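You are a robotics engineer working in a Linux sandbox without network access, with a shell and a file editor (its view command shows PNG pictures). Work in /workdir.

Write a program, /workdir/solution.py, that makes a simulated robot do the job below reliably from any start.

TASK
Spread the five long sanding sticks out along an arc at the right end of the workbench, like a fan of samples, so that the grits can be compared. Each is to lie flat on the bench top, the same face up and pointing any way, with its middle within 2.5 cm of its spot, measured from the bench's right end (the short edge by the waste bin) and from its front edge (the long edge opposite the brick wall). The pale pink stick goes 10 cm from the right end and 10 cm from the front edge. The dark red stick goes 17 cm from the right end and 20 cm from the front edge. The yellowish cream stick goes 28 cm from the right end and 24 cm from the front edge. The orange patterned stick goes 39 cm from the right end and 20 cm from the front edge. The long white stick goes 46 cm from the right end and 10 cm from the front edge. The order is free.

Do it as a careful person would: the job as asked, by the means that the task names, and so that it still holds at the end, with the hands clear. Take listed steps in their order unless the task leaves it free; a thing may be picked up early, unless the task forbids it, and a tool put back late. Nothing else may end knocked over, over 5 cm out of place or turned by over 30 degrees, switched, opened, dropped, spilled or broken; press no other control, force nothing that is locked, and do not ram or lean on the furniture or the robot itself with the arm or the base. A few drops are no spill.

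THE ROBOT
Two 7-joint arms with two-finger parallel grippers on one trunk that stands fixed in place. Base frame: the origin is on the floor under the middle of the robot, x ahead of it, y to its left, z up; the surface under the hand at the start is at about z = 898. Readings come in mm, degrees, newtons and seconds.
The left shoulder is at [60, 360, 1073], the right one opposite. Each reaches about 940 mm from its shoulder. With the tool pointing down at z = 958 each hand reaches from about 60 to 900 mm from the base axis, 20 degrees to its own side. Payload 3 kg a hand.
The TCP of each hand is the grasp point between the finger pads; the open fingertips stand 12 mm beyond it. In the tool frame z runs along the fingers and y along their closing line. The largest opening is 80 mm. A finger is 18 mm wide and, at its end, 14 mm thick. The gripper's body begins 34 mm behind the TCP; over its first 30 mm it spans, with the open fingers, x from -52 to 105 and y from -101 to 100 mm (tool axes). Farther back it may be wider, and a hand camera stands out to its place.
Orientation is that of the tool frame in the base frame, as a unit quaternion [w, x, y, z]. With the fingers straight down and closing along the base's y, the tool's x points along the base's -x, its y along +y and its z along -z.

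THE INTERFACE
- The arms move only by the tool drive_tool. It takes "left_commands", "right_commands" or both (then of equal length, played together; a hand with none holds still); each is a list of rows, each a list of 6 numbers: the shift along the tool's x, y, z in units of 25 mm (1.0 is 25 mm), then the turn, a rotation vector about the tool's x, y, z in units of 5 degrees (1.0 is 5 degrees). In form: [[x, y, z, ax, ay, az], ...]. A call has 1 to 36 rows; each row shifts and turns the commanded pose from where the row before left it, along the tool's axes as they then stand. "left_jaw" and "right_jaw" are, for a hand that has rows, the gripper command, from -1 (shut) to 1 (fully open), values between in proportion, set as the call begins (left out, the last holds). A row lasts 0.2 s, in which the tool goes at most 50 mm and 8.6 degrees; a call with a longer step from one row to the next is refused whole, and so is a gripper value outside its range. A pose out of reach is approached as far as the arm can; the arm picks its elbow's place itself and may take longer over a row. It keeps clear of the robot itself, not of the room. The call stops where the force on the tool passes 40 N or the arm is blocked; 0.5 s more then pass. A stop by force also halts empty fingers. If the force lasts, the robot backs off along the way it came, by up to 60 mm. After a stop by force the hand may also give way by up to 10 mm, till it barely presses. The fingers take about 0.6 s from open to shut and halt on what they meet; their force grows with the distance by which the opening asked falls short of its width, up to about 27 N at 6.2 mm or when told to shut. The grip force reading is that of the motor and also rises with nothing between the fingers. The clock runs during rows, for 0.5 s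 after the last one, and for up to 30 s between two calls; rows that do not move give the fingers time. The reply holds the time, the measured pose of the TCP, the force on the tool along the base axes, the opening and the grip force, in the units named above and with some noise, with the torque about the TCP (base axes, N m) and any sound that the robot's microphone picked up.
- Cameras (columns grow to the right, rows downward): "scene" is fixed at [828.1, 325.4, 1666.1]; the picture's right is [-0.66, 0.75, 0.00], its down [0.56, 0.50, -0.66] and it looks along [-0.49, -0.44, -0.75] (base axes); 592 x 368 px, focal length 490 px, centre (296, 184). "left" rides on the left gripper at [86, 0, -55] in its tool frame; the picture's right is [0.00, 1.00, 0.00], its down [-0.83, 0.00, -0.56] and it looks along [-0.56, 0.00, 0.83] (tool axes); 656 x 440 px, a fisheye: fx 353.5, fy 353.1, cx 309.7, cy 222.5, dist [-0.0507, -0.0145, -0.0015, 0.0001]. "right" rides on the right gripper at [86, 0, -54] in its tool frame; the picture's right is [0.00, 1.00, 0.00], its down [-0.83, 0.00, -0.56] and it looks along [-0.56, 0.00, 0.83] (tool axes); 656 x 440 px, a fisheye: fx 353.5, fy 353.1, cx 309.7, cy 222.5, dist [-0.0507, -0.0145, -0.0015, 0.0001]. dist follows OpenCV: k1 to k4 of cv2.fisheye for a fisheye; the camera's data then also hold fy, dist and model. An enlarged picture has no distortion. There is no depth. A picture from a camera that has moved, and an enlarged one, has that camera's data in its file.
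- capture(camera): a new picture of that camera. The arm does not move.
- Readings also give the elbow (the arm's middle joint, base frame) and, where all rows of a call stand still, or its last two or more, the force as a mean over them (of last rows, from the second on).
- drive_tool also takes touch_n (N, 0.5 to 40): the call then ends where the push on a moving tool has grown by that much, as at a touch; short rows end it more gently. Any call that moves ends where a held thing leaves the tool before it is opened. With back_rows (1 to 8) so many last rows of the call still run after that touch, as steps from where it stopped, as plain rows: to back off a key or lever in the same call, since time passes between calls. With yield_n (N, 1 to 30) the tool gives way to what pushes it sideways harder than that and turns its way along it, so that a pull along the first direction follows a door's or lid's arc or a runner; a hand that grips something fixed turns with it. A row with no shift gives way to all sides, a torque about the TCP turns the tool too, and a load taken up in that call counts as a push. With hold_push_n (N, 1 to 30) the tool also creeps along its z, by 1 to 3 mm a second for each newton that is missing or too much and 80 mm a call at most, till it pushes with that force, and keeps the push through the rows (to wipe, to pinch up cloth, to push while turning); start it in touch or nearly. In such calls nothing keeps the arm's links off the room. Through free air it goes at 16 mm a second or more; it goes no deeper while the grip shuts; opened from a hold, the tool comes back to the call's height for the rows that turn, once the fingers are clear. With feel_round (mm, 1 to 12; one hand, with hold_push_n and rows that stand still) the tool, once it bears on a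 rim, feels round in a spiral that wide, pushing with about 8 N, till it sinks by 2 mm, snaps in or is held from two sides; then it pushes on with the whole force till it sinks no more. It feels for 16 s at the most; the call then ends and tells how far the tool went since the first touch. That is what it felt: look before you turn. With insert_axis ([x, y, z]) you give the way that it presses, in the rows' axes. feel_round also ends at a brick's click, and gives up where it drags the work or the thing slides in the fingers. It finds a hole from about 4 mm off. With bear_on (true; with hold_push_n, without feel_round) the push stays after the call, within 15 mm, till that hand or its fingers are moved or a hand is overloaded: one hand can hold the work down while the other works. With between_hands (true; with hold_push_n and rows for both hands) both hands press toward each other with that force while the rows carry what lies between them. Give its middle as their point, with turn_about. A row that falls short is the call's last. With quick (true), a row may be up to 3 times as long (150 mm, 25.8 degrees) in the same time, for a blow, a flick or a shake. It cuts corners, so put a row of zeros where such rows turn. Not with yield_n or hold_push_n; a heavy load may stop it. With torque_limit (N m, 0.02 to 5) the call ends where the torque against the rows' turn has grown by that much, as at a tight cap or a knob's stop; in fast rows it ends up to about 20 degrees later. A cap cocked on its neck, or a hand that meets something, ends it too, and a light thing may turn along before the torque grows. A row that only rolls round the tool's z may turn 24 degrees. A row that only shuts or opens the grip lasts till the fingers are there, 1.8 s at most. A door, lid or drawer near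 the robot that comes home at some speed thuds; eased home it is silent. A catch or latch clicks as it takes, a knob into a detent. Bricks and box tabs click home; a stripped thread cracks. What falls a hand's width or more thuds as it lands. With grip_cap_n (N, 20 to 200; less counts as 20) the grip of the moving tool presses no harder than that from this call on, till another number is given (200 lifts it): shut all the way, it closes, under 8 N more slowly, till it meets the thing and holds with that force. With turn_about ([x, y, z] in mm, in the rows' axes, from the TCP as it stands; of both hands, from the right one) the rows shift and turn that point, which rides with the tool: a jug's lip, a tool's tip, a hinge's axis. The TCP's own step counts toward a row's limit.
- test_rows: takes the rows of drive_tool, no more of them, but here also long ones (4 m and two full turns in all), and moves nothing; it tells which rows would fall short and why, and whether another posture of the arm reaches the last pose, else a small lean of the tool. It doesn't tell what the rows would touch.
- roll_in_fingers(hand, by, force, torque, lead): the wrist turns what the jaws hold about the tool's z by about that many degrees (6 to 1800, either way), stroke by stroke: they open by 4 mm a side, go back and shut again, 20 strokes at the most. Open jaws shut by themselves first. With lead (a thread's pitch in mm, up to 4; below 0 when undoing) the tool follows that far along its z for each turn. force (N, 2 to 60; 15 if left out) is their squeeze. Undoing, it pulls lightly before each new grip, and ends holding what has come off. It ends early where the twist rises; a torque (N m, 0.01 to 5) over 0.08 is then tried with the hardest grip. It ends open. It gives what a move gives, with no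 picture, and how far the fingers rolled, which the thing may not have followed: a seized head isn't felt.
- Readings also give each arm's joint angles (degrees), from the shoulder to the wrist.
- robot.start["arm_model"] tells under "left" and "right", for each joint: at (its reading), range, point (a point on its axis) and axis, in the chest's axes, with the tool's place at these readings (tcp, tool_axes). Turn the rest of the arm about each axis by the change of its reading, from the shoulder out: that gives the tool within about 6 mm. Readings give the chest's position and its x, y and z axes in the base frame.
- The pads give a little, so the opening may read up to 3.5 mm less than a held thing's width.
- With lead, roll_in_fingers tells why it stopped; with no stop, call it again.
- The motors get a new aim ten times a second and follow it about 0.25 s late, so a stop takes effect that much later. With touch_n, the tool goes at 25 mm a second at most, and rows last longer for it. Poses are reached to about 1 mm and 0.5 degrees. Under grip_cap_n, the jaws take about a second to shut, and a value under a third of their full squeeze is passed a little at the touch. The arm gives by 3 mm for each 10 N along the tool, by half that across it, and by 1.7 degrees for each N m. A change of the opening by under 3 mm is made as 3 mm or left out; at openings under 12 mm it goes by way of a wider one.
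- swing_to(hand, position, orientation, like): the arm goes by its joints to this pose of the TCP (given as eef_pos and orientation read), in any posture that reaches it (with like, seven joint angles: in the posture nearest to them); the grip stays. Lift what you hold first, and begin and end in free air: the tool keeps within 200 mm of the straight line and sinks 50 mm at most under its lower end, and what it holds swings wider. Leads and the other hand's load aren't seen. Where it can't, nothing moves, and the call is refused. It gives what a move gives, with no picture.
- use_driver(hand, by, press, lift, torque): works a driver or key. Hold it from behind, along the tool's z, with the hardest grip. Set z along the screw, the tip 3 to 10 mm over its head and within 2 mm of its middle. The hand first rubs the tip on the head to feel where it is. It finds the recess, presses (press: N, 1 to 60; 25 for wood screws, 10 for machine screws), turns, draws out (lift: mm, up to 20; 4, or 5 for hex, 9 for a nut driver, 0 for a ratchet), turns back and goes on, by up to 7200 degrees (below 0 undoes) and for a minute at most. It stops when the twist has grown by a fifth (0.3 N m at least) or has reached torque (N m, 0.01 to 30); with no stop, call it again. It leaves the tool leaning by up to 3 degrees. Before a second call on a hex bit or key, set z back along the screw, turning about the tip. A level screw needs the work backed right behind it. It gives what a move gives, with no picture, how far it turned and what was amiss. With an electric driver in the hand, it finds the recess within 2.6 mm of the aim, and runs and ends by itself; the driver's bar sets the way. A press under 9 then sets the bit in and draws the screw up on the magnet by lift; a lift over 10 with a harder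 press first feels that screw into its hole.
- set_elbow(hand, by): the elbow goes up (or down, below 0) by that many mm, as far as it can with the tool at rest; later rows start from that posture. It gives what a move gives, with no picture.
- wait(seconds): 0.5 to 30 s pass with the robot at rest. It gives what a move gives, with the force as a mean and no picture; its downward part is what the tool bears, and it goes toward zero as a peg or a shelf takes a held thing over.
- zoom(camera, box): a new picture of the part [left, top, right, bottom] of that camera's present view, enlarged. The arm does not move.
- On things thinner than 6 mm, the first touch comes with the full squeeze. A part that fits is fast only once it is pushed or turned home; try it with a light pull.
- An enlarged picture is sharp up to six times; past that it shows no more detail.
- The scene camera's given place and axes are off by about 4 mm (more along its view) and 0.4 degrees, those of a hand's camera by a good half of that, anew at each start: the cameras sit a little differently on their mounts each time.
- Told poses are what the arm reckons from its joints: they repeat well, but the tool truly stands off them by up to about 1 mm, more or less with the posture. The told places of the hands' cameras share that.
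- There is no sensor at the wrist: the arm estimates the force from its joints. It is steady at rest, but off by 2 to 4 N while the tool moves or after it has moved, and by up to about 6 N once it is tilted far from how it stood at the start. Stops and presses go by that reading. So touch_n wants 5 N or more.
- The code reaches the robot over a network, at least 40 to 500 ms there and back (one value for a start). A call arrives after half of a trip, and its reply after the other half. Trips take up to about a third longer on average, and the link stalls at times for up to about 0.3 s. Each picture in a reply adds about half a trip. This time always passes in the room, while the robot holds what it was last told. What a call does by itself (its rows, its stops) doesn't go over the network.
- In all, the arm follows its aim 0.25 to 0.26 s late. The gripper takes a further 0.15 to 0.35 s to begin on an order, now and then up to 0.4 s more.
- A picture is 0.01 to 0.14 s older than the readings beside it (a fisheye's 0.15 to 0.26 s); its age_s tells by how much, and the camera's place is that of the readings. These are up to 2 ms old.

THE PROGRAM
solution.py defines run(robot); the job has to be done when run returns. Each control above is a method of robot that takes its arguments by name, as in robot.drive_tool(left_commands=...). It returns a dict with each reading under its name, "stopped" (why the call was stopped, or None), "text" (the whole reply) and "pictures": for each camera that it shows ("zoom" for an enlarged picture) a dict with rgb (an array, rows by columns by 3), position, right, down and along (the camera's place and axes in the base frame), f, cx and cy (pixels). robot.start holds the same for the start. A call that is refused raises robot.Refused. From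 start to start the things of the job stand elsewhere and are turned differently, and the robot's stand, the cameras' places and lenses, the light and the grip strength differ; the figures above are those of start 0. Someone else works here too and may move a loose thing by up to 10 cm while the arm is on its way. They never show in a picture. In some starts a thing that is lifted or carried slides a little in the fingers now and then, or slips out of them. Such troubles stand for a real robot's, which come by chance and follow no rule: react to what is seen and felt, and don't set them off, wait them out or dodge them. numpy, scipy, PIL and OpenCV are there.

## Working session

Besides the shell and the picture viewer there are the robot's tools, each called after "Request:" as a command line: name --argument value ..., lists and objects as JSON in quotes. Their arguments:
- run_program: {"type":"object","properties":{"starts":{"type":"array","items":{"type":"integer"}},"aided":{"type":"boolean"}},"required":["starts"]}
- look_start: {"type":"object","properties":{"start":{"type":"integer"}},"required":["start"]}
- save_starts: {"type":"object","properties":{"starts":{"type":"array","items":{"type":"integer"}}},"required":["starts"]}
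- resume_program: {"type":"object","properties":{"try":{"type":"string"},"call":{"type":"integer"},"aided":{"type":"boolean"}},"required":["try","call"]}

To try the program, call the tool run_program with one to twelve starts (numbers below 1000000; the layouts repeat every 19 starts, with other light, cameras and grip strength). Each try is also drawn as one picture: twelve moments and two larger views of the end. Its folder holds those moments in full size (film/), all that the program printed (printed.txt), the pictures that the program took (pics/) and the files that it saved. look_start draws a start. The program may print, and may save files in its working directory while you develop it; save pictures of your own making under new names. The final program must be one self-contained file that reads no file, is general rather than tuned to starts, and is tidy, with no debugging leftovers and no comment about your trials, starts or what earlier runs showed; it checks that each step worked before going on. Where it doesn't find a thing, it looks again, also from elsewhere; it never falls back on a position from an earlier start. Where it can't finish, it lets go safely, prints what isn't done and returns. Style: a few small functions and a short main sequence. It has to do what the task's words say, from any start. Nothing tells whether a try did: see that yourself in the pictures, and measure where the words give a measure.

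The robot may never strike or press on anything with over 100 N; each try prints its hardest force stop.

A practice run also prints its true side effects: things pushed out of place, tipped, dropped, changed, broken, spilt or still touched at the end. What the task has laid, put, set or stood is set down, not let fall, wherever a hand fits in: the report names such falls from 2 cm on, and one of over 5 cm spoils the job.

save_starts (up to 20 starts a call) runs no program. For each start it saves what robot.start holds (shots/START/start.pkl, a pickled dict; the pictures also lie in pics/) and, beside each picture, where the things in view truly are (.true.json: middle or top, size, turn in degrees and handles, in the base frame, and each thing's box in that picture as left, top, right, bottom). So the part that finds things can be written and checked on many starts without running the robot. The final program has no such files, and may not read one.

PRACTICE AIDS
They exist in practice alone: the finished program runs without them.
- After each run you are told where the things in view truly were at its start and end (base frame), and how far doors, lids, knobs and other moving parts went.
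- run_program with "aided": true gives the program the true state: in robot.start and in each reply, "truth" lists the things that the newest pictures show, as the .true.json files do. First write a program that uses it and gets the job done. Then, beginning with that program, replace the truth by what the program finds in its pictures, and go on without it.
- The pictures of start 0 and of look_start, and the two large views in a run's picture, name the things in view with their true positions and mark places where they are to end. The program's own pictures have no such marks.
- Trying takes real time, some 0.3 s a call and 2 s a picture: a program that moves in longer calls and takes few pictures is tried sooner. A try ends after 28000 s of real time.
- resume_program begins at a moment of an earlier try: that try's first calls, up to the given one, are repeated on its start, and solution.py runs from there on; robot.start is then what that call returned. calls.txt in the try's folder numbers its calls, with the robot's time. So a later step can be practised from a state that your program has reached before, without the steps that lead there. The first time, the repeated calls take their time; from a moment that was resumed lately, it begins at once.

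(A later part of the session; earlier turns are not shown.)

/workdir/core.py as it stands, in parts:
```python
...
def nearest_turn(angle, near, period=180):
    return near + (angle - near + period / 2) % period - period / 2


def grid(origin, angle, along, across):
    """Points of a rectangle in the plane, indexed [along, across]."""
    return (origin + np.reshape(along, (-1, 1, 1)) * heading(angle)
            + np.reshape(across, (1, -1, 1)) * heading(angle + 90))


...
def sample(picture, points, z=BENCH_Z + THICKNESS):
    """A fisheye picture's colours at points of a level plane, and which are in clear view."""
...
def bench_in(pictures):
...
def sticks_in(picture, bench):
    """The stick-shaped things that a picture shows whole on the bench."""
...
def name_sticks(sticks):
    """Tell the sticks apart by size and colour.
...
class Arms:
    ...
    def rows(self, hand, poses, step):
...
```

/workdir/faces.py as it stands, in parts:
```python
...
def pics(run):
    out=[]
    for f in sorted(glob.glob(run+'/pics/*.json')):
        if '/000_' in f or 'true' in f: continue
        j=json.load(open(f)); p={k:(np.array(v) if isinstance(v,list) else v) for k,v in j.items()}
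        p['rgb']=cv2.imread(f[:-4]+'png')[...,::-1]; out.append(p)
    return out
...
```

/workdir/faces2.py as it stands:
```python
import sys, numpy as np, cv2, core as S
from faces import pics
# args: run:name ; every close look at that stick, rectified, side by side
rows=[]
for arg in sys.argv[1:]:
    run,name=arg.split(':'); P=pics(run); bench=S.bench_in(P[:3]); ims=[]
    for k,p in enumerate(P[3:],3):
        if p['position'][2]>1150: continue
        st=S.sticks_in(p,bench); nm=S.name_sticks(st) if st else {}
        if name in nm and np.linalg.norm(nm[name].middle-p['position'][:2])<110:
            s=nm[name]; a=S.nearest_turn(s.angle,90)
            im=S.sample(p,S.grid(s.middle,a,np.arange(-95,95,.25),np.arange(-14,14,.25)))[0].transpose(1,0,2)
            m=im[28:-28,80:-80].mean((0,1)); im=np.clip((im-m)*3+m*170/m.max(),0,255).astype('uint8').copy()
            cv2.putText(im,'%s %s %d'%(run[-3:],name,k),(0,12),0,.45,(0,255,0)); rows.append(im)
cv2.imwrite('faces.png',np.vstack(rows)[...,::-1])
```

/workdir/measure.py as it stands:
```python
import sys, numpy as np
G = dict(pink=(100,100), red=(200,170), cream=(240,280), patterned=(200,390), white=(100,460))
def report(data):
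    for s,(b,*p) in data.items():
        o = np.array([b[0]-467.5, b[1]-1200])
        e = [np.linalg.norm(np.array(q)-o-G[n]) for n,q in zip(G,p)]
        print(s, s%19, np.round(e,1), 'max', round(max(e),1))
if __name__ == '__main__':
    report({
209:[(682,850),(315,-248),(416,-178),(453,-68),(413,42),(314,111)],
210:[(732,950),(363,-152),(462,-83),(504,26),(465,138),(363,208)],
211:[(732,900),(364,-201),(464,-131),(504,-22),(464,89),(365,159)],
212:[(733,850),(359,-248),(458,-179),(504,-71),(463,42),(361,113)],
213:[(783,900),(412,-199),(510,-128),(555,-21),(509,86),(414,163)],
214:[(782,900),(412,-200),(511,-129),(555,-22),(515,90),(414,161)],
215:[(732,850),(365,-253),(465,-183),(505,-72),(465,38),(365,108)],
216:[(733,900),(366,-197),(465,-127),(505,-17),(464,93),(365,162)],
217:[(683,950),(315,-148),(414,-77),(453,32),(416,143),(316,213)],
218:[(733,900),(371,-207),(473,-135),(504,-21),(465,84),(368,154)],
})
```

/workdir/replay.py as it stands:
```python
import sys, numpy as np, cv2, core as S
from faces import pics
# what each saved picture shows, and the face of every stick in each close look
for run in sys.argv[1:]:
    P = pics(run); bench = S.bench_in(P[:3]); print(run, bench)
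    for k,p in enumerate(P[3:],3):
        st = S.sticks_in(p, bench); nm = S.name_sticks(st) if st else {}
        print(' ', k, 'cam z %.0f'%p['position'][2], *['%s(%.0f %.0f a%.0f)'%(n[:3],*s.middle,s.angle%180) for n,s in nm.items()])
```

View /workdir/faces.png

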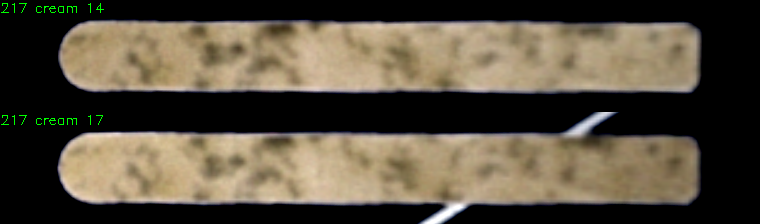

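Request:
run_program --starts '[219,220,221,222,223,224,225,226,227,5003]'

```text
start 219: the program ran to its end; ended at 220 s after 114 calls; force stops 0; side effects: none; picture: runs/016_start219/film.png
truly, at the start (base frame, mm): pink sanding stick middle [446.0, -154.0, 899.0], turned -90.0 degrees; workbench middle [732.0, 850.0, 449.0], turned -90.0 degrees; red sanding stick middle [703.0, -277.0, 899.0], turned -90.0 degrees; cream sanding stick middle [640.0, -287.0, 899.0], turned -90.0 degrees; patterned sanding stick middle [710.0, -97.0, 899.0], turned -90.0 degrees; white sanding stick middle [627.0, -77.0, 899.0], turned -90.0 degrees; black pigment tub middle [584.0, 211.0, 922.0], turned -90.0 degrees; copper parts bag middle [662.0, 165.0, 904.0]; grey parts bag middle [681.0, 245.0, 904.0]; amber lens bag middle [689.0, 286.0, 918.0]; large parts bag middle [812.0, 179.0, 903.0]; red glue tube middle [704.0, 316.0, 909.0], turned -73.0 degrees; model holder stand middle [610.0, 358.0, 930.0], turned -90.0 degrees; red glue tube cap middle [697.0, 342.0, 909.0], turned -73.0 degrees; hand drill grip middle [647.0, 359.0, 914.0], turned -86.0 degrees; red bottle tip middle [730.0, 373.0, 903.0], turned -109.0 degrees
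truly, at the end (base frame, mm): pink sanding stick middle [365.0, -253.0, 899.0], turned -74.0 degrees; workbench middle [732.0, 850.0, 449.0], turned -90.0 degrees; red sanding stick middle [465.0, -182.0, 899.0], turned -36.0 degrees; cream sanding stick middle [505.0, -72.0, 899.0], turned 180.0 degrees; patterned sanding stick middle [465.0, 38.0, 899.0], turned -144.0 degrees; white sanding stick middle [365.0, 110.0, 899.0], turned -106.0 degrees; model holder stand middle [610.0, 358.0, 930.0], turned -90.0 degrees; parts tray middle [400.0, 650.0, 907.0], turned -90.0 degrees; window insert middle [649.0, 448.0, 901.0], turned -19.0 degrees; hand drill grip middle [647.0, 359.0, 914.0], turned -86.0 degrees; computer mouse middle [661.0, 513.0, 918.0], turned -78.0 degrees; window insert middle [659.0, 447.0, 901.0], turned -7.0 degrees; window insert middle [669.0, 443.0, 901.0], turned -63.0 degrees; strip of black tape middle [599.0, 639.0, 900.0], turned -90.0 degrees; window insert middle [676.0, 452.0, 901.0], turned -86.0 degrees; black paint jar cap middle [712.0, 423.0, 939.0], turned -165.0 degrees
The patterned stick: stopped in row 9 (right hand): the held thing left the tool; the commanded pose is now the measured one
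All five sticks lie on their spots.

start 220: the program ran to its end; ended at 262 s after 115 calls; force stops 0; side effects: none; picture: runs/016_start220/film.png
truly, at the start (base frame, mm): pink sanding stick middle [355.0, -69.0, 899.0], turned -90.0 degrees; workbench middle [682.0, 900.0, 449.0], turned -90.0 degrees; red sanding stick middle [660.0, -214.0, 899.0], turned -90.0 degrees; cream sanding stick middle [624.0, -138.0, 899.0], turned -90.0 degrees; patterned sanding stick middle [660.0, -24.0, 899.0], turned -90.0 degrees; white sanding stick middle [605.0, -27.0, 899.0], turned -90.0 degrees; black pigment tub middle [534.0, 261.0, 922.0], turned -90.0 degrees; copper parts bag middle [612.0, 215.0, 904.0]; grey parts bag middle [631.0, 295.0, 904.0]; amber lens bag middle [639.0, 336.0, 918.0]; large parts bag middle [762.0, 229.0, 903.0]; red glue tube middle [654.0, 366.0, 909.0], turned -73.0 degrees; model holder stand middle [560.0, 408.0, 930.0], turned -90.0 degrees; hand drill grip middle [597.0, 409.0, 914.0], turned -86.0 degrees; red glue tube cap middle [647.0, 392.0, 909.0], turned -73.0 degrees; window mask sheet middle [761.0, 412.0, 948.0], its own corners [[710.0, 504.0, 946.0], [692.0, 331.0, 945.0], [813.0, 319.0, 946.0], [831.0, 492.0, 945.0]], 100% lying open
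truly, at the end (base frame, mm): pink sanding stick middle [315.0, -202.0, 899.0], turned -75.0 degrees; workbench middle [682.0, 900.0, 449.0], turned -90.0 degrees; red sanding stick middle [414.0, -133.0, 899.0], turned -36.0 degrees; cream sanding stick middle [454.0, -21.0, 899.0], turned 0.0 degrees; patterned sanding stick middle [415.0, 88.0, 899.0], turned -144.0 degrees; white sanding stick middle [314.0, 157.0, 899.0], turned -106.0 degrees; model holder stand middle [560.0, 408.0, 930.0], turned -90.0 degrees; hand drill grip middle [597.0, 409.0, 914.0], turned -86.0 degrees; black pigment tub middle [534.0, 261.0, 922.0], turned -90.0 degrees; black paint jar cap middle [662.0, 473.0, 939.0], turned -165.0 degrees; computer mouse middle [611.0, 563.0, 918.0], turned -78.0 degrees; short sanding stick middle [627.0, 470.0, 901.0], turned -33.0 degrees; red glue tube cap middle [647.0, 392.0, 909.0], turned -73.0 degrees; black paint jar middle [662.0, 473.0, 922.0], turned -165.0 degrees; amber lens bag middle [639.0, 336.0, 918.0]; parts tray middle [350.0, 700.0, 907.0], turned -90.0 degrees
The cream stick: it is not in the fingers
All five sticks lie on their spots.

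start 221: the program ran to its end; ended at 237 s after 111 calls; force stops 0; side effects: none; picture: runs/016_start221/film.png
truly, at the start (base frame, mm): pink sanding stick middle [515.0, -69.0, 899.0], turned -90.0 degrees; workbench middle [783.0, 950.0, 449.0], turned -90.0 degrees; red sanding stick middle [780.0, -177.0, 899.0], turned -90.0 degrees; cream sanding stick middle [705.0, -184.0, 899.0], turned -90.0 degrees; patterned sanding stick middle [760.0, 9.0, 899.0], turned -90.0 degrees; white sanding stick middle [702.0, -10.0, 899.0], turned -90.0 degrees; black pigment tub middle [634.0, 311.0, 922.0], turned -90.0 degrees; copper parts bag middle [713.0, 265.0, 904.0]; grey parts bag middle [731.0, 344.0, 904.0]; model holder stand middle [661.0, 458.0, 930.0], turned -90.0 degrees; amber lens bag middle [739.0, 386.0, 918.0]; hand drill grip middle [697.0, 459.0, 914.0], turned -86.0 degrees; red glue tube middle [754.0, 416.0, 909.0], turned -73.0 degrees; red glue tube cap middle [747.0, 442.0, 909.0], turned -73.0 degrees; large parts bag middle [862.0, 279.0, 903.0]; red bottle tip middle [780.0, 473.0, 903.0], turned -109.0 degrees
truly, at the end (base frame, mm): pink sanding stick middle [420.0, -154.0, 899.0], turned -74.0 degrees; workbench middle [783.0, 950.0, 449.0], turned -90.0 degrees; red sanding stick middle [522.0, -83.0, 899.0], turned -36.0 degrees; cream sanding stick middle [556.0, 28.0, 899.0], turned 180.0 degrees; patterned sanding stick middle [517.0, 137.0, 899.0], turned -144.0 degrees; white sanding stick middle [418.0, 206.0, 899.0], turned -105.0 degrees; model holder stand middle [661.0, 458.0, 930.0], turned -90.0 degrees; black pigment tub middle [634.0, 311.0, 922.0], turned -90.0 degrees; hand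 drill grip middle [697.0, 459.0, 914.0], turned -86.0 degrees; parts tray middle [450.0, 750.0, 907.0], turned -90.0 degrees; short sanding stick middle [727.0, 520.0, 901.0], turned -33.0 degrees; amber lens bag middle [739.0, 386.0, 918.0]; computer mouse middle [711.0, 613.0, 918.0], turned -78.0 degrees; black paint jar cap middle [762.0, 523.0, 939.0], turned -165.0 degrees; red glue tube cap middle [747.0, 442.0, 909.0], turned -73.0 degrees; grey parts bag middle [731.0, 344.0, 904.0]
The pink stick: the fingers did not come down on the bench
All five sticks lie on their spots.

start 222: the program ran to its end; ended at 274 s after 119 calls; force stops 0; side effects: none; picture: runs/016_start222/film.png
truly, at the start (base frame, mm): pink sanding stick middle [286.0, -37.0, 899.0], turned -90.0 degrees; workbench middle [733.0, 900.0, 449.0], turned -90.0 degrees; red sanding stick middle [706.0, -175.0, 899.0], turned -90.0 degrees; cream sanding stick middle [656.0, -162.0, 899.0], turned -90.0 degrees; patterned sanding stick middle [710.0, 32.0, 899.0], turned -90.0 degrees; white sanding stick middle [643.0, 16.0, 899.0], turned -90.0 degrees; black pigment tub middle [584.0, 261.0, 922.0], turned -90.0 degrees; copper parts bag middle [663.0, 215.0, 904.0]; grey parts bag middle [681.0, 294.0, 904.0]; amber lens bag middle [689.0, 336.0, 918.0]; model holder stand middle [611.0, 408.0, 930.0], turned -90.0 degrees; red glue tube middle [704.0, 366.0, 909.0], turned -73.0 degrees; hand drill grip middle [647.0, 409.0, 914.0], turned -86.0 degrees; red glue tube cap middle [697.0, 392.0, 909.0], turned -73.0 degrees; large parts bag middle [812.0, 229.0, 903.0]
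truly, at the end (base frame, mm): pink sanding stick middle [369.0, -208.0, 899.0], turned -75.0 degrees; workbench middle [733.0, 900.0, 449.0], turned -90.0 degrees; red sanding stick middle [471.0, -136.0, 899.0], turned -36.0 degrees; cream sanding stick middle [505.0, -25.0, 899.0], turned -180.0 degrees; patterned sanding stick middle [464.0, 82.0, 899.0], turned -144.0 degrees; white sanding stick middle [368.0, 154.0, 899.0], turned -105.0 degrees; model holder stand middle [611.0, 408.0, 930.0], turned -90.0 degrees; hand drill grip middle [647.0, 409.0, 914.0], turned -86.0 degrees; black pigment tub middle [584.0, 261.0, 922.0], turned -90.0 degrees; parts tray middle [400.0, 700.0, 907.0], turned -90.0 degrees; computer mouse middle [661.0, 563.0, 918.0], turned -78.0 degrees; short sanding stick middle [677.0, 470.0, 901.0], turned -33.0 degrees; black paint jar cap middle [712.0, 473.0, 939.0], turned -165.0 degrees; red glue tube cap middle [697.0, 392.0, 909.0], turned -73.0 degrees; black paint jar middle [712.0, 473.0, 922.0], turned -165.0 degrees; amber lens bag middle [689.0, 336.0, 918.0]
All five sticks lie on their spots.

start 223: the program ran to its end; ended at 215 s after 100 calls; force stops 0; side effects: none; picture: runs/016_start223/film.png
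truly, at the start (base frame, mm): pink sanding stick middle [611.0, -98.0, 899.0], turned -90.0 degrees; workbench middle [782.0, 900.0, 449.0], turned -90.0 degrees; red sanding stick middle [760.0, -209.0, 899.0], turned -90.0 degrees; cream sanding stick middle [709.0, -212.0, 899.0], turned -90.0 degrees; patterned sanding stick middle [751.0, -19.0, 899.0], turned -90.0 degrees; white sanding stick middle [707.0, -22.0, 899.0], turned -90.0 degrees; black pigment tub middle [634.0, 261.0, 922.0], turned -90.0 degrees; copper parts bag middle [712.0, 215.0, 904.0]; grey parts bag middle [731.0, 295.0, 904.0]; model holder stand middle [660.0, 408.0, 930.0], turned -90.0 degrees; amber lens bag middle [739.0, 336.0, 918.0]; hand drill grip middle [697.0, 409.0, 914.0], turned -86.0 degrees; red glue tube middle [754.0, 366.0, 909.0], turned -73.0 degrees; red glue tube cap middle [747.0, 392.0, 909.0], turned -73.0 degrees; black paint jar cap middle [762.0, 473.0, 939.0], turned -165.0 degrees; red bottle tip middle [780.0, 423.0, 903.0], turned -109.0 degrees
truly, at the end (base frame, mm): pink sanding stick middle [416.0, -203.0, 899.0], turned -75.0 degrees; workbench middle [782.0, 900.0, 449.0], turned -90.0 degrees; red sanding stick middle [518.0, -132.0, 899.0], turned -36.0 degrees; cream sanding stick middle [553.0, -20.0, 899.0], turned 180.0 degrees; patterned sanding stick middle [514.0, 88.0, 899.0], turned -144.0 degrees; white sanding stick middle [415.0, 157.0, 899.0], turned -106.0 degrees; model holder stand middle [660.0, 408.0, 930.0], turned -90.0 degrees; parts tray middle [450.0, 700.0, 907.0], turned -90.0 degrees; black pigment tub middle [634.0, 261.0, 922.0], turned -90.0 degrees; hand drill grip middle [697.0, 409.0, 914.0], turned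 -86.0 degrees; computer mouse middle [711.0, 563.0, 918.0], turned -78.0 degrees; short sanding stick middle [727.0, 470.0, 901.0], turned -33.0 degrees; black paint jar cap middle [762.0, 473.0, 939.0], turned -165.0 degrees; red glue tube cap middle [747.0, 392.0, 909.0], turned -73.0 degrees; strip of black tape middle [649.0, 689.0, 900.0], turned -90.0 degrees; amber lens bag middle [739.0, 336.0, 918.0]
All five sticks lie on their spots.

start 224: the program ran to its end; ended at 207 s after 103 calls; force stops 0; side effects: none; picture: runs/016_start224/film.png
truly, at the start (base frame, mm): pink sanding stick middle [465.0, -36.0, 899.0], turned -90.0 degrees; workbench middle [783.0, 900.0, 449.0], turned -90.0 degrees; red sanding stick middle [760.0, -164.0, 899.0], turned -90.0 degrees; cream sanding stick middle [698.0, -176.0, 899.0], turned -90.0 degrees; patterned sanding stick middle [760.0, 26.0, 899.0], turned -90.0 degrees; white sanding stick middle [704.0, 18.0, 899.0], turned -90.0 degrees; black pigment tub middle [634.0, 261.0, 922.0], turned -90.0 degrees; copper parts bag middle [713.0, 215.0, 904.0]; grey parts bag middle [731.0, 294.0, 904.0]; model holder stand middle [661.0, 408.0, 930.0], turned -90.0 degrees; amber lens bag middle [739.0, 336.0, 918.0]; hand drill grip middle [697.0, 409.0, 914.0], turned -86.0 degrees; red glue tube middle [754.0, 366.0, 909.0], turned -73.0 degrees; red glue tube cap middle [747.0, 392.0, 909.0], turned -73.0 degrees; large parts bag middle [862.0, 229.0, 903.0]
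truly, at the end (base frame, mm): pink sanding stick middle [415.0, -206.0, 899.0], turned -74.0 degrees; workbench middle [783.0, 900.0, 449.0], turned -90.0 degrees; red sanding stick middle [514.0, -135.0, 899.0], turned -36.0 degrees; cream sanding stick middle [554.0, -26.0, 899.0], turned 180.0 degrees; patterned sanding stick middle [514.0, 84.0, 899.0], turned -144.0 degrees; white sanding stick middle [415.0, 155.0, 899.0], turned -106.0 degrees; model holder stand middle [661.0, 408.0, 930.0], turned -90.0 degrees; parts tray middle [450.0, 700.0, 907.0], turned -90.0 degrees; black pigment tub middle [634.0, 261.0, 922.0], turned -90.0 degrees; hand drill grip middle [697.0, 409.0, 914.0], turned -86.0 degrees; computer mouse middle [711.0, 563.0, 918.0], turned -78.0 degrees; short sanding stick middle [727.0, 470.0, 901.0], turned -33.0 degrees; black paint jar cap middle [762.0, 473.0, 939.0], turned -165.0 degrees; red glue tube cap middle [747.0, 392.0, 909.0], turned -73.0 degrees; strip of black tape middle [649.0, 689.0, 900.0], turned -90.0 degrees; amber lens bag middle [739.0, 336.0, 918.0]
All five sticks lie on their spots.

start 225: the program ran to its end; ended at 240 s after 117 calls; force stops 0; side effects: none; picture: runs/016_start225/film.png
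truly, at the start (base frame, mm): pink sanding stick middle [287.0, -39.0, 899.0], turned -90.0 degrees; workbench middle [733.0, 950.0, 449.0], turned -90.0 degrees; red sanding stick middle [710.0, -185.0, 899.0], turned -90.0 degrees; cream sanding stick middle [641.0, -170.0, 899.0], turned -90.0 degrees; patterned sanding stick middle [690.0, -21.0, 899.0], turned -90.0 degrees; white sanding stick middle [640.0, 5.0, 899.0], turned -90.0 degrees; black pigment tub middle [584.0, 311.0, 922.0], turned -90.0 degrees; copper parts bag middle [663.0, 265.0, 904.0]; grey parts bag middle [681.0, 344.0, 904.0]; amber lens bag middle [689.0, 386.0, 918.0]; model holder stand middle [611.0, 458.0, 930.0], turned -90.0 degrees; red glue tube middle [704.0, 416.0, 909.0], turned -73.0 degrees; hand drill grip middle [647.0, 459.0, 914.0], turned -86.0 degrees; large parts bag middle [812.0, 279.0, 903.0]; red glue tube cap middle [697.0, 442.0, 909.0], turned -73.0 degrees; red bottle tip middle [730.0, 473.0, 903.0], turned -109.0 degrees
truly, at the end (base frame, mm): pink sanding stick middle [362.0, -150.0, 899.0], turned -74.0 degrees; workbench middle [733.0, 950.0, 449.0], turned -90.0 degrees; red sanding stick middle [460.0, -81.0, 899.0], turned -36.0 degrees; cream sanding stick middle [505.0, 28.0, 899.0], turned 180.0 degrees; patterned sanding stick middle [464.0, 140.0, 899.0], turned -143.0 degrees; white sanding stick middle [362.0, 209.0, 899.0], turned -106.0 degrees; model holder stand middle [611.0, 458.0, 930.0], turned -90.0 degrees; black pigment tub middle [584.0, 311.0, 922.0], turned -90.0 degrees; hand drill grip middle [647.0, 459.0, 914.0], turned -86.0 degrees; amber lens bag middle [689.0, 386.0, 918.0]; short sanding stick middle [677.0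, 520.0, 901.0], turned -33.0 degrees; black paint jar cap middle [712.0, 523.0, 939.0], turned -165.0 degrees; red glue tube cap middle [697.0, 442.0, 909.0], turned -73.0 degrees; computer mouse middle [661.0, 613.0, 918.0], turned -78.0 degrees; grey parts bag middle [681.0, 344.0, 904.0]; parts tray middle [400.0, 750.0, 907.0], turned -90.0 degrees
The patterned stick: it is not in the fingers
All five sticks lie on their spots.

start 226: the program ran to its end; ended at 231 s after 116 calls; force stops 0; side effects: none; picture: runs/016_start226/film.png
truly, at the start (base frame, mm): pink sanding stick middle [305.0, -45.0, 899.0], turned -90.0 degrees; workbench middle [733.0, 950.0, 449.0], turned -90.0 degrees; red sanding stick middle [710.0, -181.0, 899.0], turned -90.0 degrees; cream sanding stick middle [640.0, -181.0, 899.0], turned -90.0 degrees; patterned sanding stick middle [692.0, 18.0, 899.0], turned -90.0 degrees; white sanding stick middle [639.0, 17.0, 899.0], turned -90.0 degrees; black pigment tub middle [584.0, 311.0, 922.0], turned -90.0 degrees; copper parts bag middle [663.0, 265.0, 904.0]; grey parts bag middle [681.0, 344.0, 904.0]; amber lens bag middle [689.0, 386.0, 918.0]; model holder stand middle [611.0, 458.0, 930.0], turned -90.0 degrees; red glue tube middle [704.0, 416.0, 909.0], turned -73.0 degrees; large parts bag middle [812.0, 279.0, 903.0]; hand drill grip middle [647.0, 459.0, 914.0], turned -86.0 degrees; red glue tube cap middle [697.0, 442.0, 909.0], turned -73.0 degrees; red bottle tip middle [730.0, 473.0, 903.0], turned -109.0 degrees
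truly, at the end (base frame, mm): pink sanding stick middle [363.0, -149.0, 899.0], turned -74.0 degrees; workbench middle [733.0, 950.0, 449.0], turned -90.0 degrees; red sanding stick middle [462.0, -79.0, 899.0], turned -36.0 degrees; cream sanding stick middle [505.0, 31.0, 899.0], turned 180.0 degrees; patterned sanding stick middle [465.0, 141.0, 899.0], turned -144.0 degrees; white sanding stick middle [363.0, 212.0, 899.0], turned -106.0 degrees; model holder stand middle [611.0, 458.0, 930.0], turned -90.0 degrees; black pigment tub middle [584.0, 311.0, 922.0], turned -90.0 degrees; hand drill grip middle [647.0, 459.0, 914.0], turned -86.0 degrees; amber lens bag middle [689.0, 386.0, 918.0]; window insert middle [670.0, 542.0, 901.0], turned -63.0 degrees; short sanding stick middle [677.0, 520.0, 901.0], turned -33.0 degrees; black paint jar cap middle [712.0, 523.0, 939.0], turned -165.0 degrees; red glue tube cap middle [697.0, 442.0, 909.0], turned -73.0 degrees; computer mouse middle [661.0, 613.0, 918.0], turned -78.0 degrees; window insert middle [676.0, 552.0, 901.0], turned -86.0 degrees
The red stick: stopped in row 11 (right hand): the held thing left the tool; the commanded pose is now the measured one
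All five sticks lie on their spots.

start 227: the program ran to its end; ended at 203 s after 102 calls; force stops 0; side effects: none; picture: runs/016_start227/film.png
truly, at the start (base frame, mm): pink sanding stick middle [416.0, -52.0, 899.0], turned -90.0 degrees; workbench middle [732.0, 900.0, 449.0], turned -90.0 degrees; red sanding stick middle [728.0, -151.0, 899.0], turned -90.0 degrees; cream sanding stick middle [657.0, -167.0, 899.0], turned -90.0 degrees; patterned sanding stick middle [710.0, 26.0, 899.0], turned -90.0 degrees; white sanding stick middle [640.0, 26.0, 899.0], turned -90.0 degrees; black pigment tub middle [584.0, 261.0, 922.0], turned -90.0 degrees; copper parts bag middle [662.0, 215.0, 904.0]; grey parts bag middle [681.0, 295.0, 904.0]; amber lens bag middle [689.0, 336.0, 918.0]; model holder stand middle [610.0, 408.0, 930.0], turned -90.0 degrees; red glue tube middle [704.0, 366.0, 909.0], turned -73.0 degrees; hand drill grip middle [647.0, 409.0, 914.0], turned -86.0 degrees; red glue tube cap middle [697.0, 392.0, 909.0], turned -73.0 degrees; large parts bag middle [812.0, 229.0, 903.0]; red bottle tip middle [730.0, 423.0, 903.0], turned -109.0 degrees
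truly, at the end (base frame, mm): pink sanding stick middle [364.0, -202.0, 899.0], turned -74.0 degrees; workbench middle [732.0, 900.0, 449.0], turned -90.0 degrees; red sanding stick middle [464.0, -131.0, 899.0], turned -37.0 degrees; cream sanding stick middle [504.0, -22.0, 899.0], turned 180.0 degrees; patterned sanding stick middle [463.0, 86.0, 899.0], turned -144.0 degrees; white sanding stick middle [364.0, 159.0, 899.0], turned -105.0 degrees; model holder stand middle [610.0, 408.0, 930.0], turned -90.0 degrees; hand drill grip middle [647.0, 409.0, 914.0], turned -86.0 degrees; black pigment tub middle [584.0, 261.0, 922.0], turned -90.0 degrees; parts tray middle [400.0, 700.0, 907.0], turned -90.0 degrees; computer mouse middle [661.0, 563.0, 918.0], turned -78.0 degrees; black paint jar cap middle [712.0, 473.0, 939.0], turned -165.0 degrees; short sanding stick middle [677.0, 470.0, 901.0], turned -33.0 degrees; red glue tube cap middle [697.0, 392.0, 909.0], turned -73.0 degrees; black paint jar middle [712.0, 473.0, 922.0], turned -165.0 degrees; amber lens bag middle [689.0, 336.0, 918.0]
All five sticks lie on their spots.

start 5003: the program ran to its end; ended at 199 s after 100 calls; force stops 0; side effects: none; picture: runs/016_start5003/film.png
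truly, at the start (base frame, mm): pink sanding stick middle [302.0, -140.0, 899.0], turned -90.0 degrees; workbench middle [732.0, 850.0, 449.0], turned -90.0 degrees; red sanding stick middle [710.0, -274.0, 899.0], turned -90.0 degrees; cream sanding stick middle [651.0, -284.0, 899.0], turned -90.0 degrees; patterned sanding stick middle [725.0, -67.0, 899.0], turned -90.0 degrees; white sanding stick middle [650.0, -63.0, 899.0], turned -90.0 degrees; black pigment tub middle [584.0, 211.0, 922.0], turned -90.0 degrees; copper parts bag middle [662.0, 165.0, 904.0]; grey parts bag middle [681.0, 245.0, 904.0]; model holder stand middle [610.0, 358.0, 930.0], turned -90.0 degrees; amber lens bag middle [689.0, 286.0, 918.0]; hand drill grip middle [647.0, 359.0, 914.0], turned -86.0 degrees; red glue tube middle [704.0, 316.0, 909.0], turned -73.0 degrees; red glue tube cap middle [697.0, 342.0, 909.0], turned -73.0 degrees; large parts bag middle [812.0, 179.0, 903.0]
truly, at the end (base frame, mm): pink sanding stick middle [366.0, -251.0, 899.0], turned -74.0 degrees; workbench middle [732.0, 850.0, 449.0], turned -90.0 degrees; red sanding stick middle [466.0, -180.0, 899.0], turned -36.0 degrees; cream sanding stick middle [504.0, -71.0, 899.0], turned 180.0 degrees; patterned sanding stick middle [465.0, 39.0, 899.0], turned -144.0 degrees; white sanding stick middle [365.0, 109.0, 899.0], turned -105.0 degrees; model holder stand middle [610.0, 358.0, 930.0], turned -90.0 degrees; parts tray middle [400.0, 650.0, 907.0], turned -90.0 degrees; hand drill grip middle [647.0, 359.0, 914.0], turned -86.0 degrees; computer mouse middle [661.0, 513.0, 918.0], turned -78.0 degrees; strip of black tape middle [599.0, 639.0, 900.0], turned -90.0 degrees; black paint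 jar cap middle [712.0, 423.0, 939.0], turned -165.0 degrees; short sanding stick middle [677.0, 420.0, 901.0], turned -33.0 degrees; black pigment tub middle [584.0, 211.0, 922.0], turned -90.0 degrees; black paint jar middle [712.0, 423.0, 922.0], turned -165.0 degrees; red glue tube cap middle [697.0, 342.0, 909.0], turned -73.0 degrees
All five sticks lie on their spots.
```

```bash
cd /workdir && python3 - <<'EOF'
from measure import report
report({
219:[(732,850),(365,-253),(465,-182),(505,-72),(465,38),(365,110)],
220:[(682,900),(315,-202),(414,-133),(454,-21),(415,88),(314,157)],
221:[(783,950),(420,-154),(522,-83),(556,28),(517,137),(418,206)],
222:[(733,900),(369,-208),(471,-136),(505,-25),(464,82),(368,154)],
223:[(782,900),(416,-203),(518,-132),(553,-20),(514,88),(415,157)],
224:[(783,900),(415,-206),(514,-135),(554,-26),(514,84),(415,155)],
225:[(733,950),(362,-150),(460,-81),(505,28),(464,140),(362,209)],
226:[(733,950),(363,-149),(462,-79),(505,31),(465,141),(363,212)],
227:[(732,900),(364,-202),(464,-131),(504,-22),(463,86),(364,159)],
5003:[(732,850),(366,-251),(466,-180),(504,-71),(465,39),(365,109)],
})
EOF
python3 replay.py runs/016_start220 runs/016_start221 runs/016_start222 runs/016_start225; python3 faces2.py runs/016_start219:patterned runs/016_start226:red runs/016_start220:cream runs/016_start221:pink runs/016_start225:patterned
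```

```text
219 10 [3.  2.1 2.1 2.1 0.5] max 3.0
220 11 [2.1 3.  1.1 2.1 3. ] max 3.0
221 12 [6.  7.2 2.1 3.4 4.7] max 7.2
222 13 [8.7 8.1 5.  8.1 6.5] max 8.7
223 14 [3.4 4.  1.5 2.1 3. ] max 4.0
224 15 [6.  5.2 6.2 6.2 5. ] max 6.2
225 16 [3.5 5.6 2.1 1.5 3.6] max 5.6
226 17 [2.7 3.6 1.1 1.1 3.2] max 3.6
227 18 [2.1 1.1 2.1 4.3 1.1] max 4.3
5003 6 [1.8 1.5 1.1 1.1 1.1] max 1.8
runs/016_start220 Frame(origin=array([ 214., -302.]), angle=0)
  3 cam z 1275 pin(354 -70 a90)
  4 cam z 1218 whi(604 -27 a90) red(660 -216 a90) pat(659 -24 a90) cre(624 -139 a90)
  5 cam z 1102 pin(352 -68 a90)
  6 cam z 1274 pin(314 -205 a105)
  7 cam z 1219 whi(604 -28 a90) red(659 -216 a90) pat(659 -25 a90) cre(623 -139 a90)
  8 cam z 1105 whi(606 -27 a90) pat(662 -24 a90)
  9 cam z 1275 pin(314 -205 a106) whi(312 157 a75)
  10 cam z 1220 red(660 -216 a90) pat(660 -24 a90) cre(625 -140 a89)
  11 cam z 1105 pat(661 -24 a90)
  12 cam z 1275 pin(314 -205 a106) whi(312 157 a75) pat(414 88 a36)
  13 cam z 1219 red(660 -216 a90) cre(624 -140 a89)
  14 cam z 1104 cre(626 -138 a89)
  15 cam z 1274 pin(314 -205 a106) whi(312 157 a75) pat(414 88 a36)
  16 cam z 1219 red(660 -215 a90) cre(558 -205 a90)
  17 cam z 1104 pin(312 -202 a105) red(662 -214 a90) cre(560 -204 a90)
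  18 cam z 1275 pin(314 -205 a106) whi(312 157 a75) pat(414 88 a36)
  19 cam z 1219 red(660 -216 a91)
  20 cam z 1234 red(660 -214 a90) cre(452 -21 a0)
  21 cam z 1104 red(662 -214 a90)
  22 cam z 1274 pin(314 -205 a106) whi(312 157 a74) red(414 -134 a144) pat(414 88 a36)
  23 cam z 1219
  24 cam z 1233 cre(452 -21 a0)
runs/016_start221 Frame(origin=array([ 319., -252.]), angle=0)
  3 cam z 1274 pin(518 -71 a90)
  4 cam z 1220 whi(706 -11 a90) red(784 -179 a90) pat(764 7 a90) cre(709 -185 a90)
  5 cam z 1104 pin(517 -66 a90)
  6 cam z 1275 pin(535 -9 a90)
  7 cam z 1220 whi(706 -11 a90) red(784 -179 a90) pat(764 7 a90) cre(709 -185 a90)
  8 cam z 1104 pin(534 -4 a90) whi(704 -8 a90) pat(762 11 a90)
  9 cam z 1275 pin(423 -156 a105)
  10 cam z 1219 whi(706 -11 a90) red(783 -179 a90) pat(764 7 a90) cre(708 -186 a90)
  11 cam z 1104 whi(704 -8 a90)
  12 cam z 1274 pin(423 -156 a105) whi(423 203 a74)
  13 cam z 1218 red(783 -179 a90) pat(764 7 a90) cre(709 -186 a90)
  14 cam z 1104 pat(762 12 a90)
  15 cam z 1275 pin(423 -156 a106) whi(423 203 a74) pat(521 134 a36)
  16 cam z 1219 red(783 -179 a90) cre(708 -186 a90)
  17 cam z 1104 pin(420 -150 a105) red(782 -175 a90) cre(707 -182 a90)
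  18 cam z 1275 pin(423 -156 a106) whi(423 203 a74) pat(521 134 a36)
  19 cam z 1219 red(783 -179 a90)
  20 cam z 1232 red(784 -179 a90) cre(561 26 a180)
  21 cam z 1105 red(782 -175 a90)
  22 cam z 1275 pin(423 -156 a105) whi(423 203 a74) red(525 -85 a143) pat(521 135 a36)
  23 cam z 1219
  24 cam z 1234 cre(561 26 a180)
runs/016_start222 Frame(origin=array([ 268., -304.]), angle=0)
  3 cam z 1275 pin(287 -39 a90)
  4 cam z 1219 whi(646 16 a90) red(709 -178 a90) pat(714 32 a90) cre(659 -164 a90)
  5 cam z 1104 pin(287 -34 a90)
  6 cam z 1274 pin(351 -130 a103)
  7 cam z 1220 whi(646 17 a90) red(710 -178 a90) pat(714 32 a90) cre(659 -165 a90)
  8 cam z 1104 pin(349 -123 a103)
  9 cam z 1274 pin(371 -212 a105)
  10 cam z 1219 whi(646 16 a90) red(709 -178 a90) pat(714 32 a90) cre(658 -165 a90)
  11 cam z 1105 whi(644 19 a90)
  12 cam z 1275 pin(371 -212 a105) whi(370 153 a74)
  13 cam z 1219 red(710 -178 a90) pat(714 32 a90) cre(658 -164 a90)
  14 cam z 1102 pat(711 38 a90)
  15 cam z 1274 pin(372 -212 a105) whi(370 154 a74) pat(467 82 a36)
  16 cam z 1219 red(709 -178 a90) cre(659 -165 a89)
  17 cam z 1106 red(708 -172 a90) cre(657 -159 a90)
  18 cam z 1275 pin(371 -212 a105) whi(370 154 a75) pat(467 82 a36)
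  19 cam z 1219 red(710 -178 a90)
  20 cam z 1232 red(711 -176 a90) cre(508 -24 a0)
  21 cam z 1105 red(707 -172 a90)
  22 cam z 1275 pin(371 -212 a105) whi(370 154 a75) red(474 -140 a144) pat(467 82 a36)
  23 cam z 1220
  24 cam z 1233 cre(508 -24 a0)
runs/016_start225 Frame(origin=array([ 262., -251.]), angle=0)
  3 cam z 1275 pin(282 -38 a90)
  4 cam z 1219 whi(637 6 a90) red(708 -186 a90) pat(687 -20 a90) cre(638 -171 a90)
  5 cam z 1104 pin(289 -40 a90)
  6 cam z 1275 pin(358 -151 a106)
  7 cam z 1218 whi(637 7 a90) red(707 -186 a90) pat(688 -20 a90) cre(638 -171 a90)
  8 cam z 1104 whi(642 4 a90) pat(693 -13 a90)
  9 cam z 1274 pin(358 -151 a106) whi(358 213 a75)
  10 cam z 1219 red(708 -186 a90) pat(687 -20 a90) cre(638 -170 a90)
  11 cam z 1105 red(712 -187 a90) cre(643 -172 a90)
  12 cam z 1275 pin(358 -152 a106) whi(358 213 a75)
  13 cam z 1219 red(708 -186 a90) pat(687 -20 a90)
  14 cam z 1232 red(707 -184 a90) pat(688 -19 a90) cre(501 31 a180)
  15 cam z 1104 red(712 -187 a90)
  16 cam z 1275 pin(358 -151 a106) whi(358 213 a75) red(457 -81 a144)
  17 cam z 1218 pat(688 -19 a90)
  18 cam z 1234 pat(688 -18 a90) cre(501 31 a180)
  19 cam z 1104 pat(692 -22 a90) cre(504 27 a0)
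  20 cam z 1274 pin(358 -151 a106) whi(358 213 a75) red(457 -81 a144)
  21 cam z 1218 pat(761 -40 a93)
  22 cam z 1232 cre(501 31 a180)
  23 cam z 1103 pat(765 -43 a93) cre(503 27 a0)
  24 cam z 1273 pin(358 -151 a106) whi(358 212 a75) red(457 -81 a144) pat(461 141 a37)
  25 cam z 1218
  26 cam z 1233 cre(501 31 a180)
```

View /workdir/faces.png

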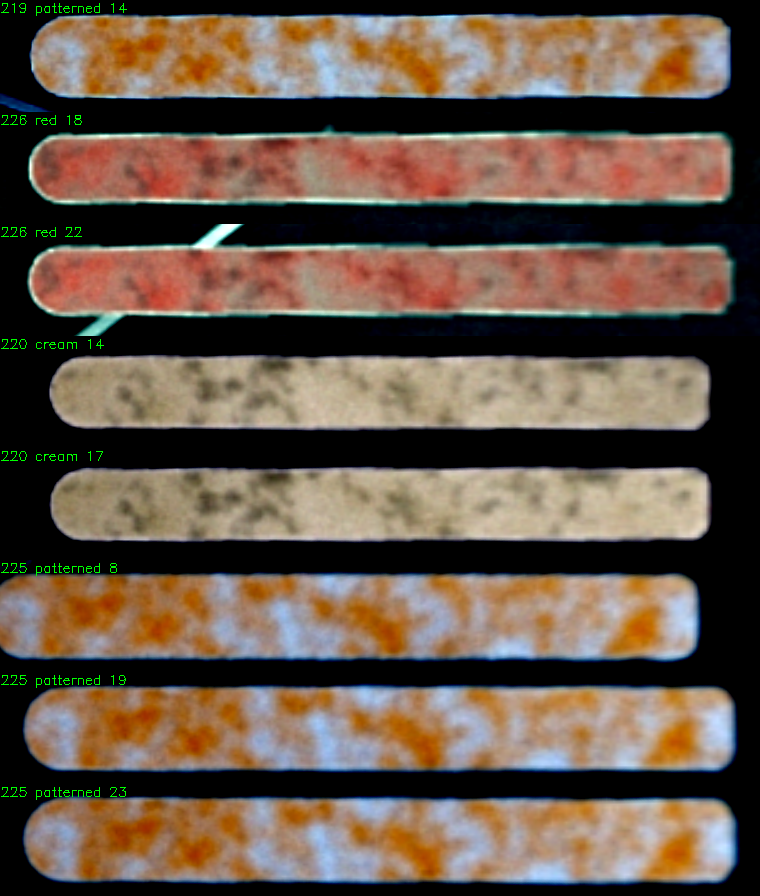

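View /workdir/runs/016_start222/film.png

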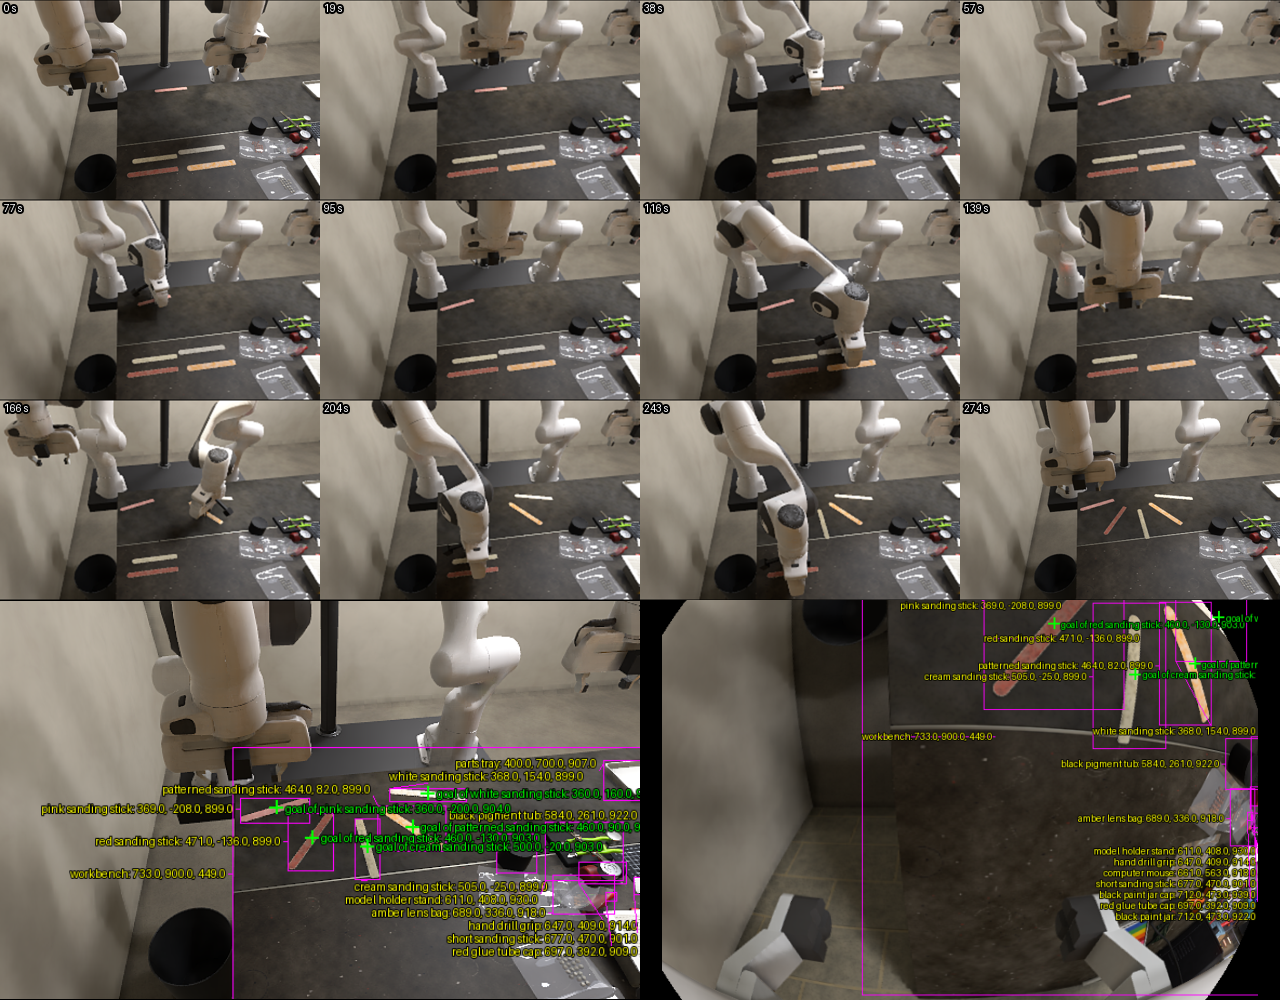

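```bash
cd /workdir && python3 replay.py runs/016_start219 | sed -n 1,40p | cut -c1-140; ls runs/016_start222/film; python3 - <<'EOF'
import numpy as np, cv2, core as S, glob
from faces import pics
P=pics('runs/016_start219'); bench=S.bench_in(P[:3]); rows=[]
for k,p in enumerate(P[3:],3):
    st=S.sticks_in(p,bench); nm=S.name_sticks(st) if st else {}
    if 'patterned' in nm and k>=13:
        s=nm['patterned']; a=S.nearest_turn(s.angle,90)
        im=S.sample(p,S.grid(s.middle,a,np.arange(-95,95,.25),np.arange(-14,14,.25)))[0].transpose(1,0,2)
        m=im[28:-28,80:-80].mean((0,1)); im=np.clip((im-m)*3+m*170/m.max(),0,255).astype('uint8').copy()
        cv2.putText(im,'219 patterned %d'%k,(0,12),0,.45,(0,255,0)); rows.append(im)
cv2.imwrite('faces.png',np.vstack(rows)[...,::-1])
F=sorted(glob.glob('runs/016_start222/film/*'))
ims=[cv2.imread(f) for f in F[:4]]
h,w=ims[0].shape[:2]
cv2.imwrite('f222.png',np.hstack([cv2.resize(i[int(.25*h):int(.65*h),int(.3*w):int(.75*w)],None,fx=1.4,fy=1.4) for i in ims[1:4]]))
EOF
```

```text
runs/016_start219 Frame(origin=array([ 265., -352.]), angle=0)
  3 cam z 1274 pin(446 -156 a90)
  4 cam z 1220 whi(628 -80 a90) red(703 -280 a90) pat(710 -100 a90) cre(640 -289 a90)
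  5 cam z 1103 pin(448 -154 a90)
  6 cam z 1274 pin(366 -255 a106)
  7 cam z 1219 whi(627 -80 a90) red(703 -279 a90) pat(710 -100 a90) cre(640 -290 a90)
  8 cam z 1106 whi(629 -78 a90) pat(712 -97 a90)
  9 cam z 1274 pin(366 -255 a106) whi(365 107 a74)
  10 cam z 1219 red(703 -280 a90) pat(710 -100 a90) cre(641 -290 a90)
  11 cam z 1104 pat(711 -97 a90)
  12 cam z 1274 pin(366 -255 a106) whi(365 107 a74)
  13 cam z 1218 red(703 -279 a90) pat(623 -50 a69) cre(640 -289 a90)
  14 cam z 1105 pat(624 -48 a70)
  15 cam z 1275 pin(366 -255 a106) whi(366 107 a74) pat(464 35 a36)
  16 cam z 1220 red(704 -279 a90) cre(641 -290 a90)
  17 cam z 1104 pin(366 -252 a105) red(704 -277 a90) cre(641 -286 a90)
  18 cam z 1274 pin(365 -255 a106) whi(365 106 a74) pat(464 34 a36)
  19 cam z 1219 red(704 -280 a90)
  20 cam z 1233 red(702 -280 a90) cre(505 -74 a180)
  21 cam z 1105 red(704 -277 a90)
  22 cam z 1275 pin(366 -255 a106) whi(365 107 a74) red(465 -184 a144) pat(464 35 a36)
  23 cam z 1219
  24 cam z 1234 cre(505 -75 a180)
00_0s.png
01_19s.png
02_38s.png
03_57s.png
04_77s.png
05_95s.png
06_116s.png
07_139s.png
08_166s.png
09_204s.png
10_243s.png
11_274s.png
```

View /workdir/faces.png

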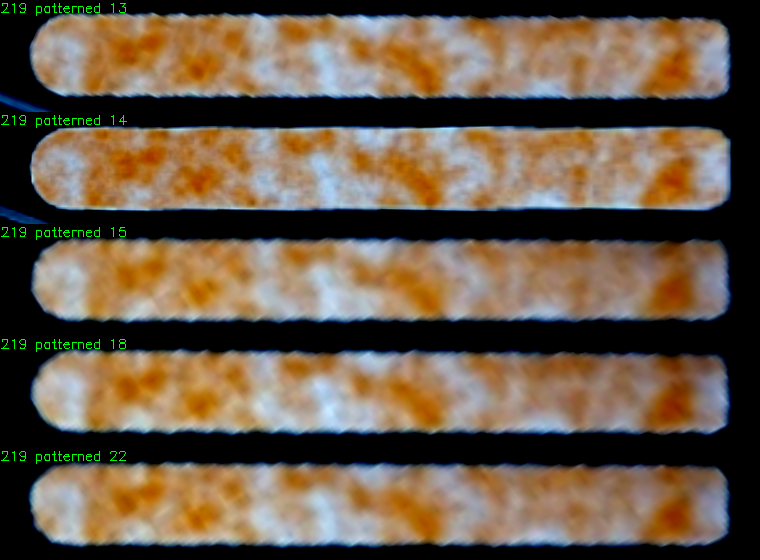

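View /workdir/f222.png

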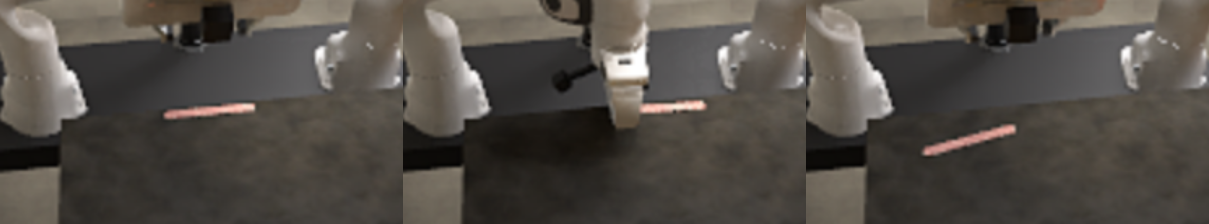

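```bash
cd /workdir && cmp solution.py runs/015_start209/solution.py && cmp solution.py runs/016_start5003/solution.py && echo identical; grep -c . runs/01[56]_start*/printed.txt; grep -n "open(\|truth\|pickle\|imwrite\|sleep" solution.py
```

```text
identical
runs/015_start209/printed.txt:1
runs/015_start210/printed.txt:1
runs/015_start211/printed.txt:1
runs/015_start212/printed.txt:1
runs/015_start213/printed.txt:1
runs/015_start214/printed.txt:1
runs/015_start215/printed.txt:2
runs/015_start216/printed.txt:2
runs/015_start217/printed.txt:2
runs/015_start218/printed.txt:1
runs/016_start219/printed.txt:2
runs/016_start220/printed.txt:2
runs/016_start221/printed.txt:2
runs/016_start222/printed.txt:1
runs/016_start223/printed.txt:1
runs/016_start224/printed.txt:1
runs/016_start225/printed.txt:2
runs/016_start226/printed.txt:2
runs/016_start227/printed.txt:1
runs/016_start5003/printed.txt:1
```

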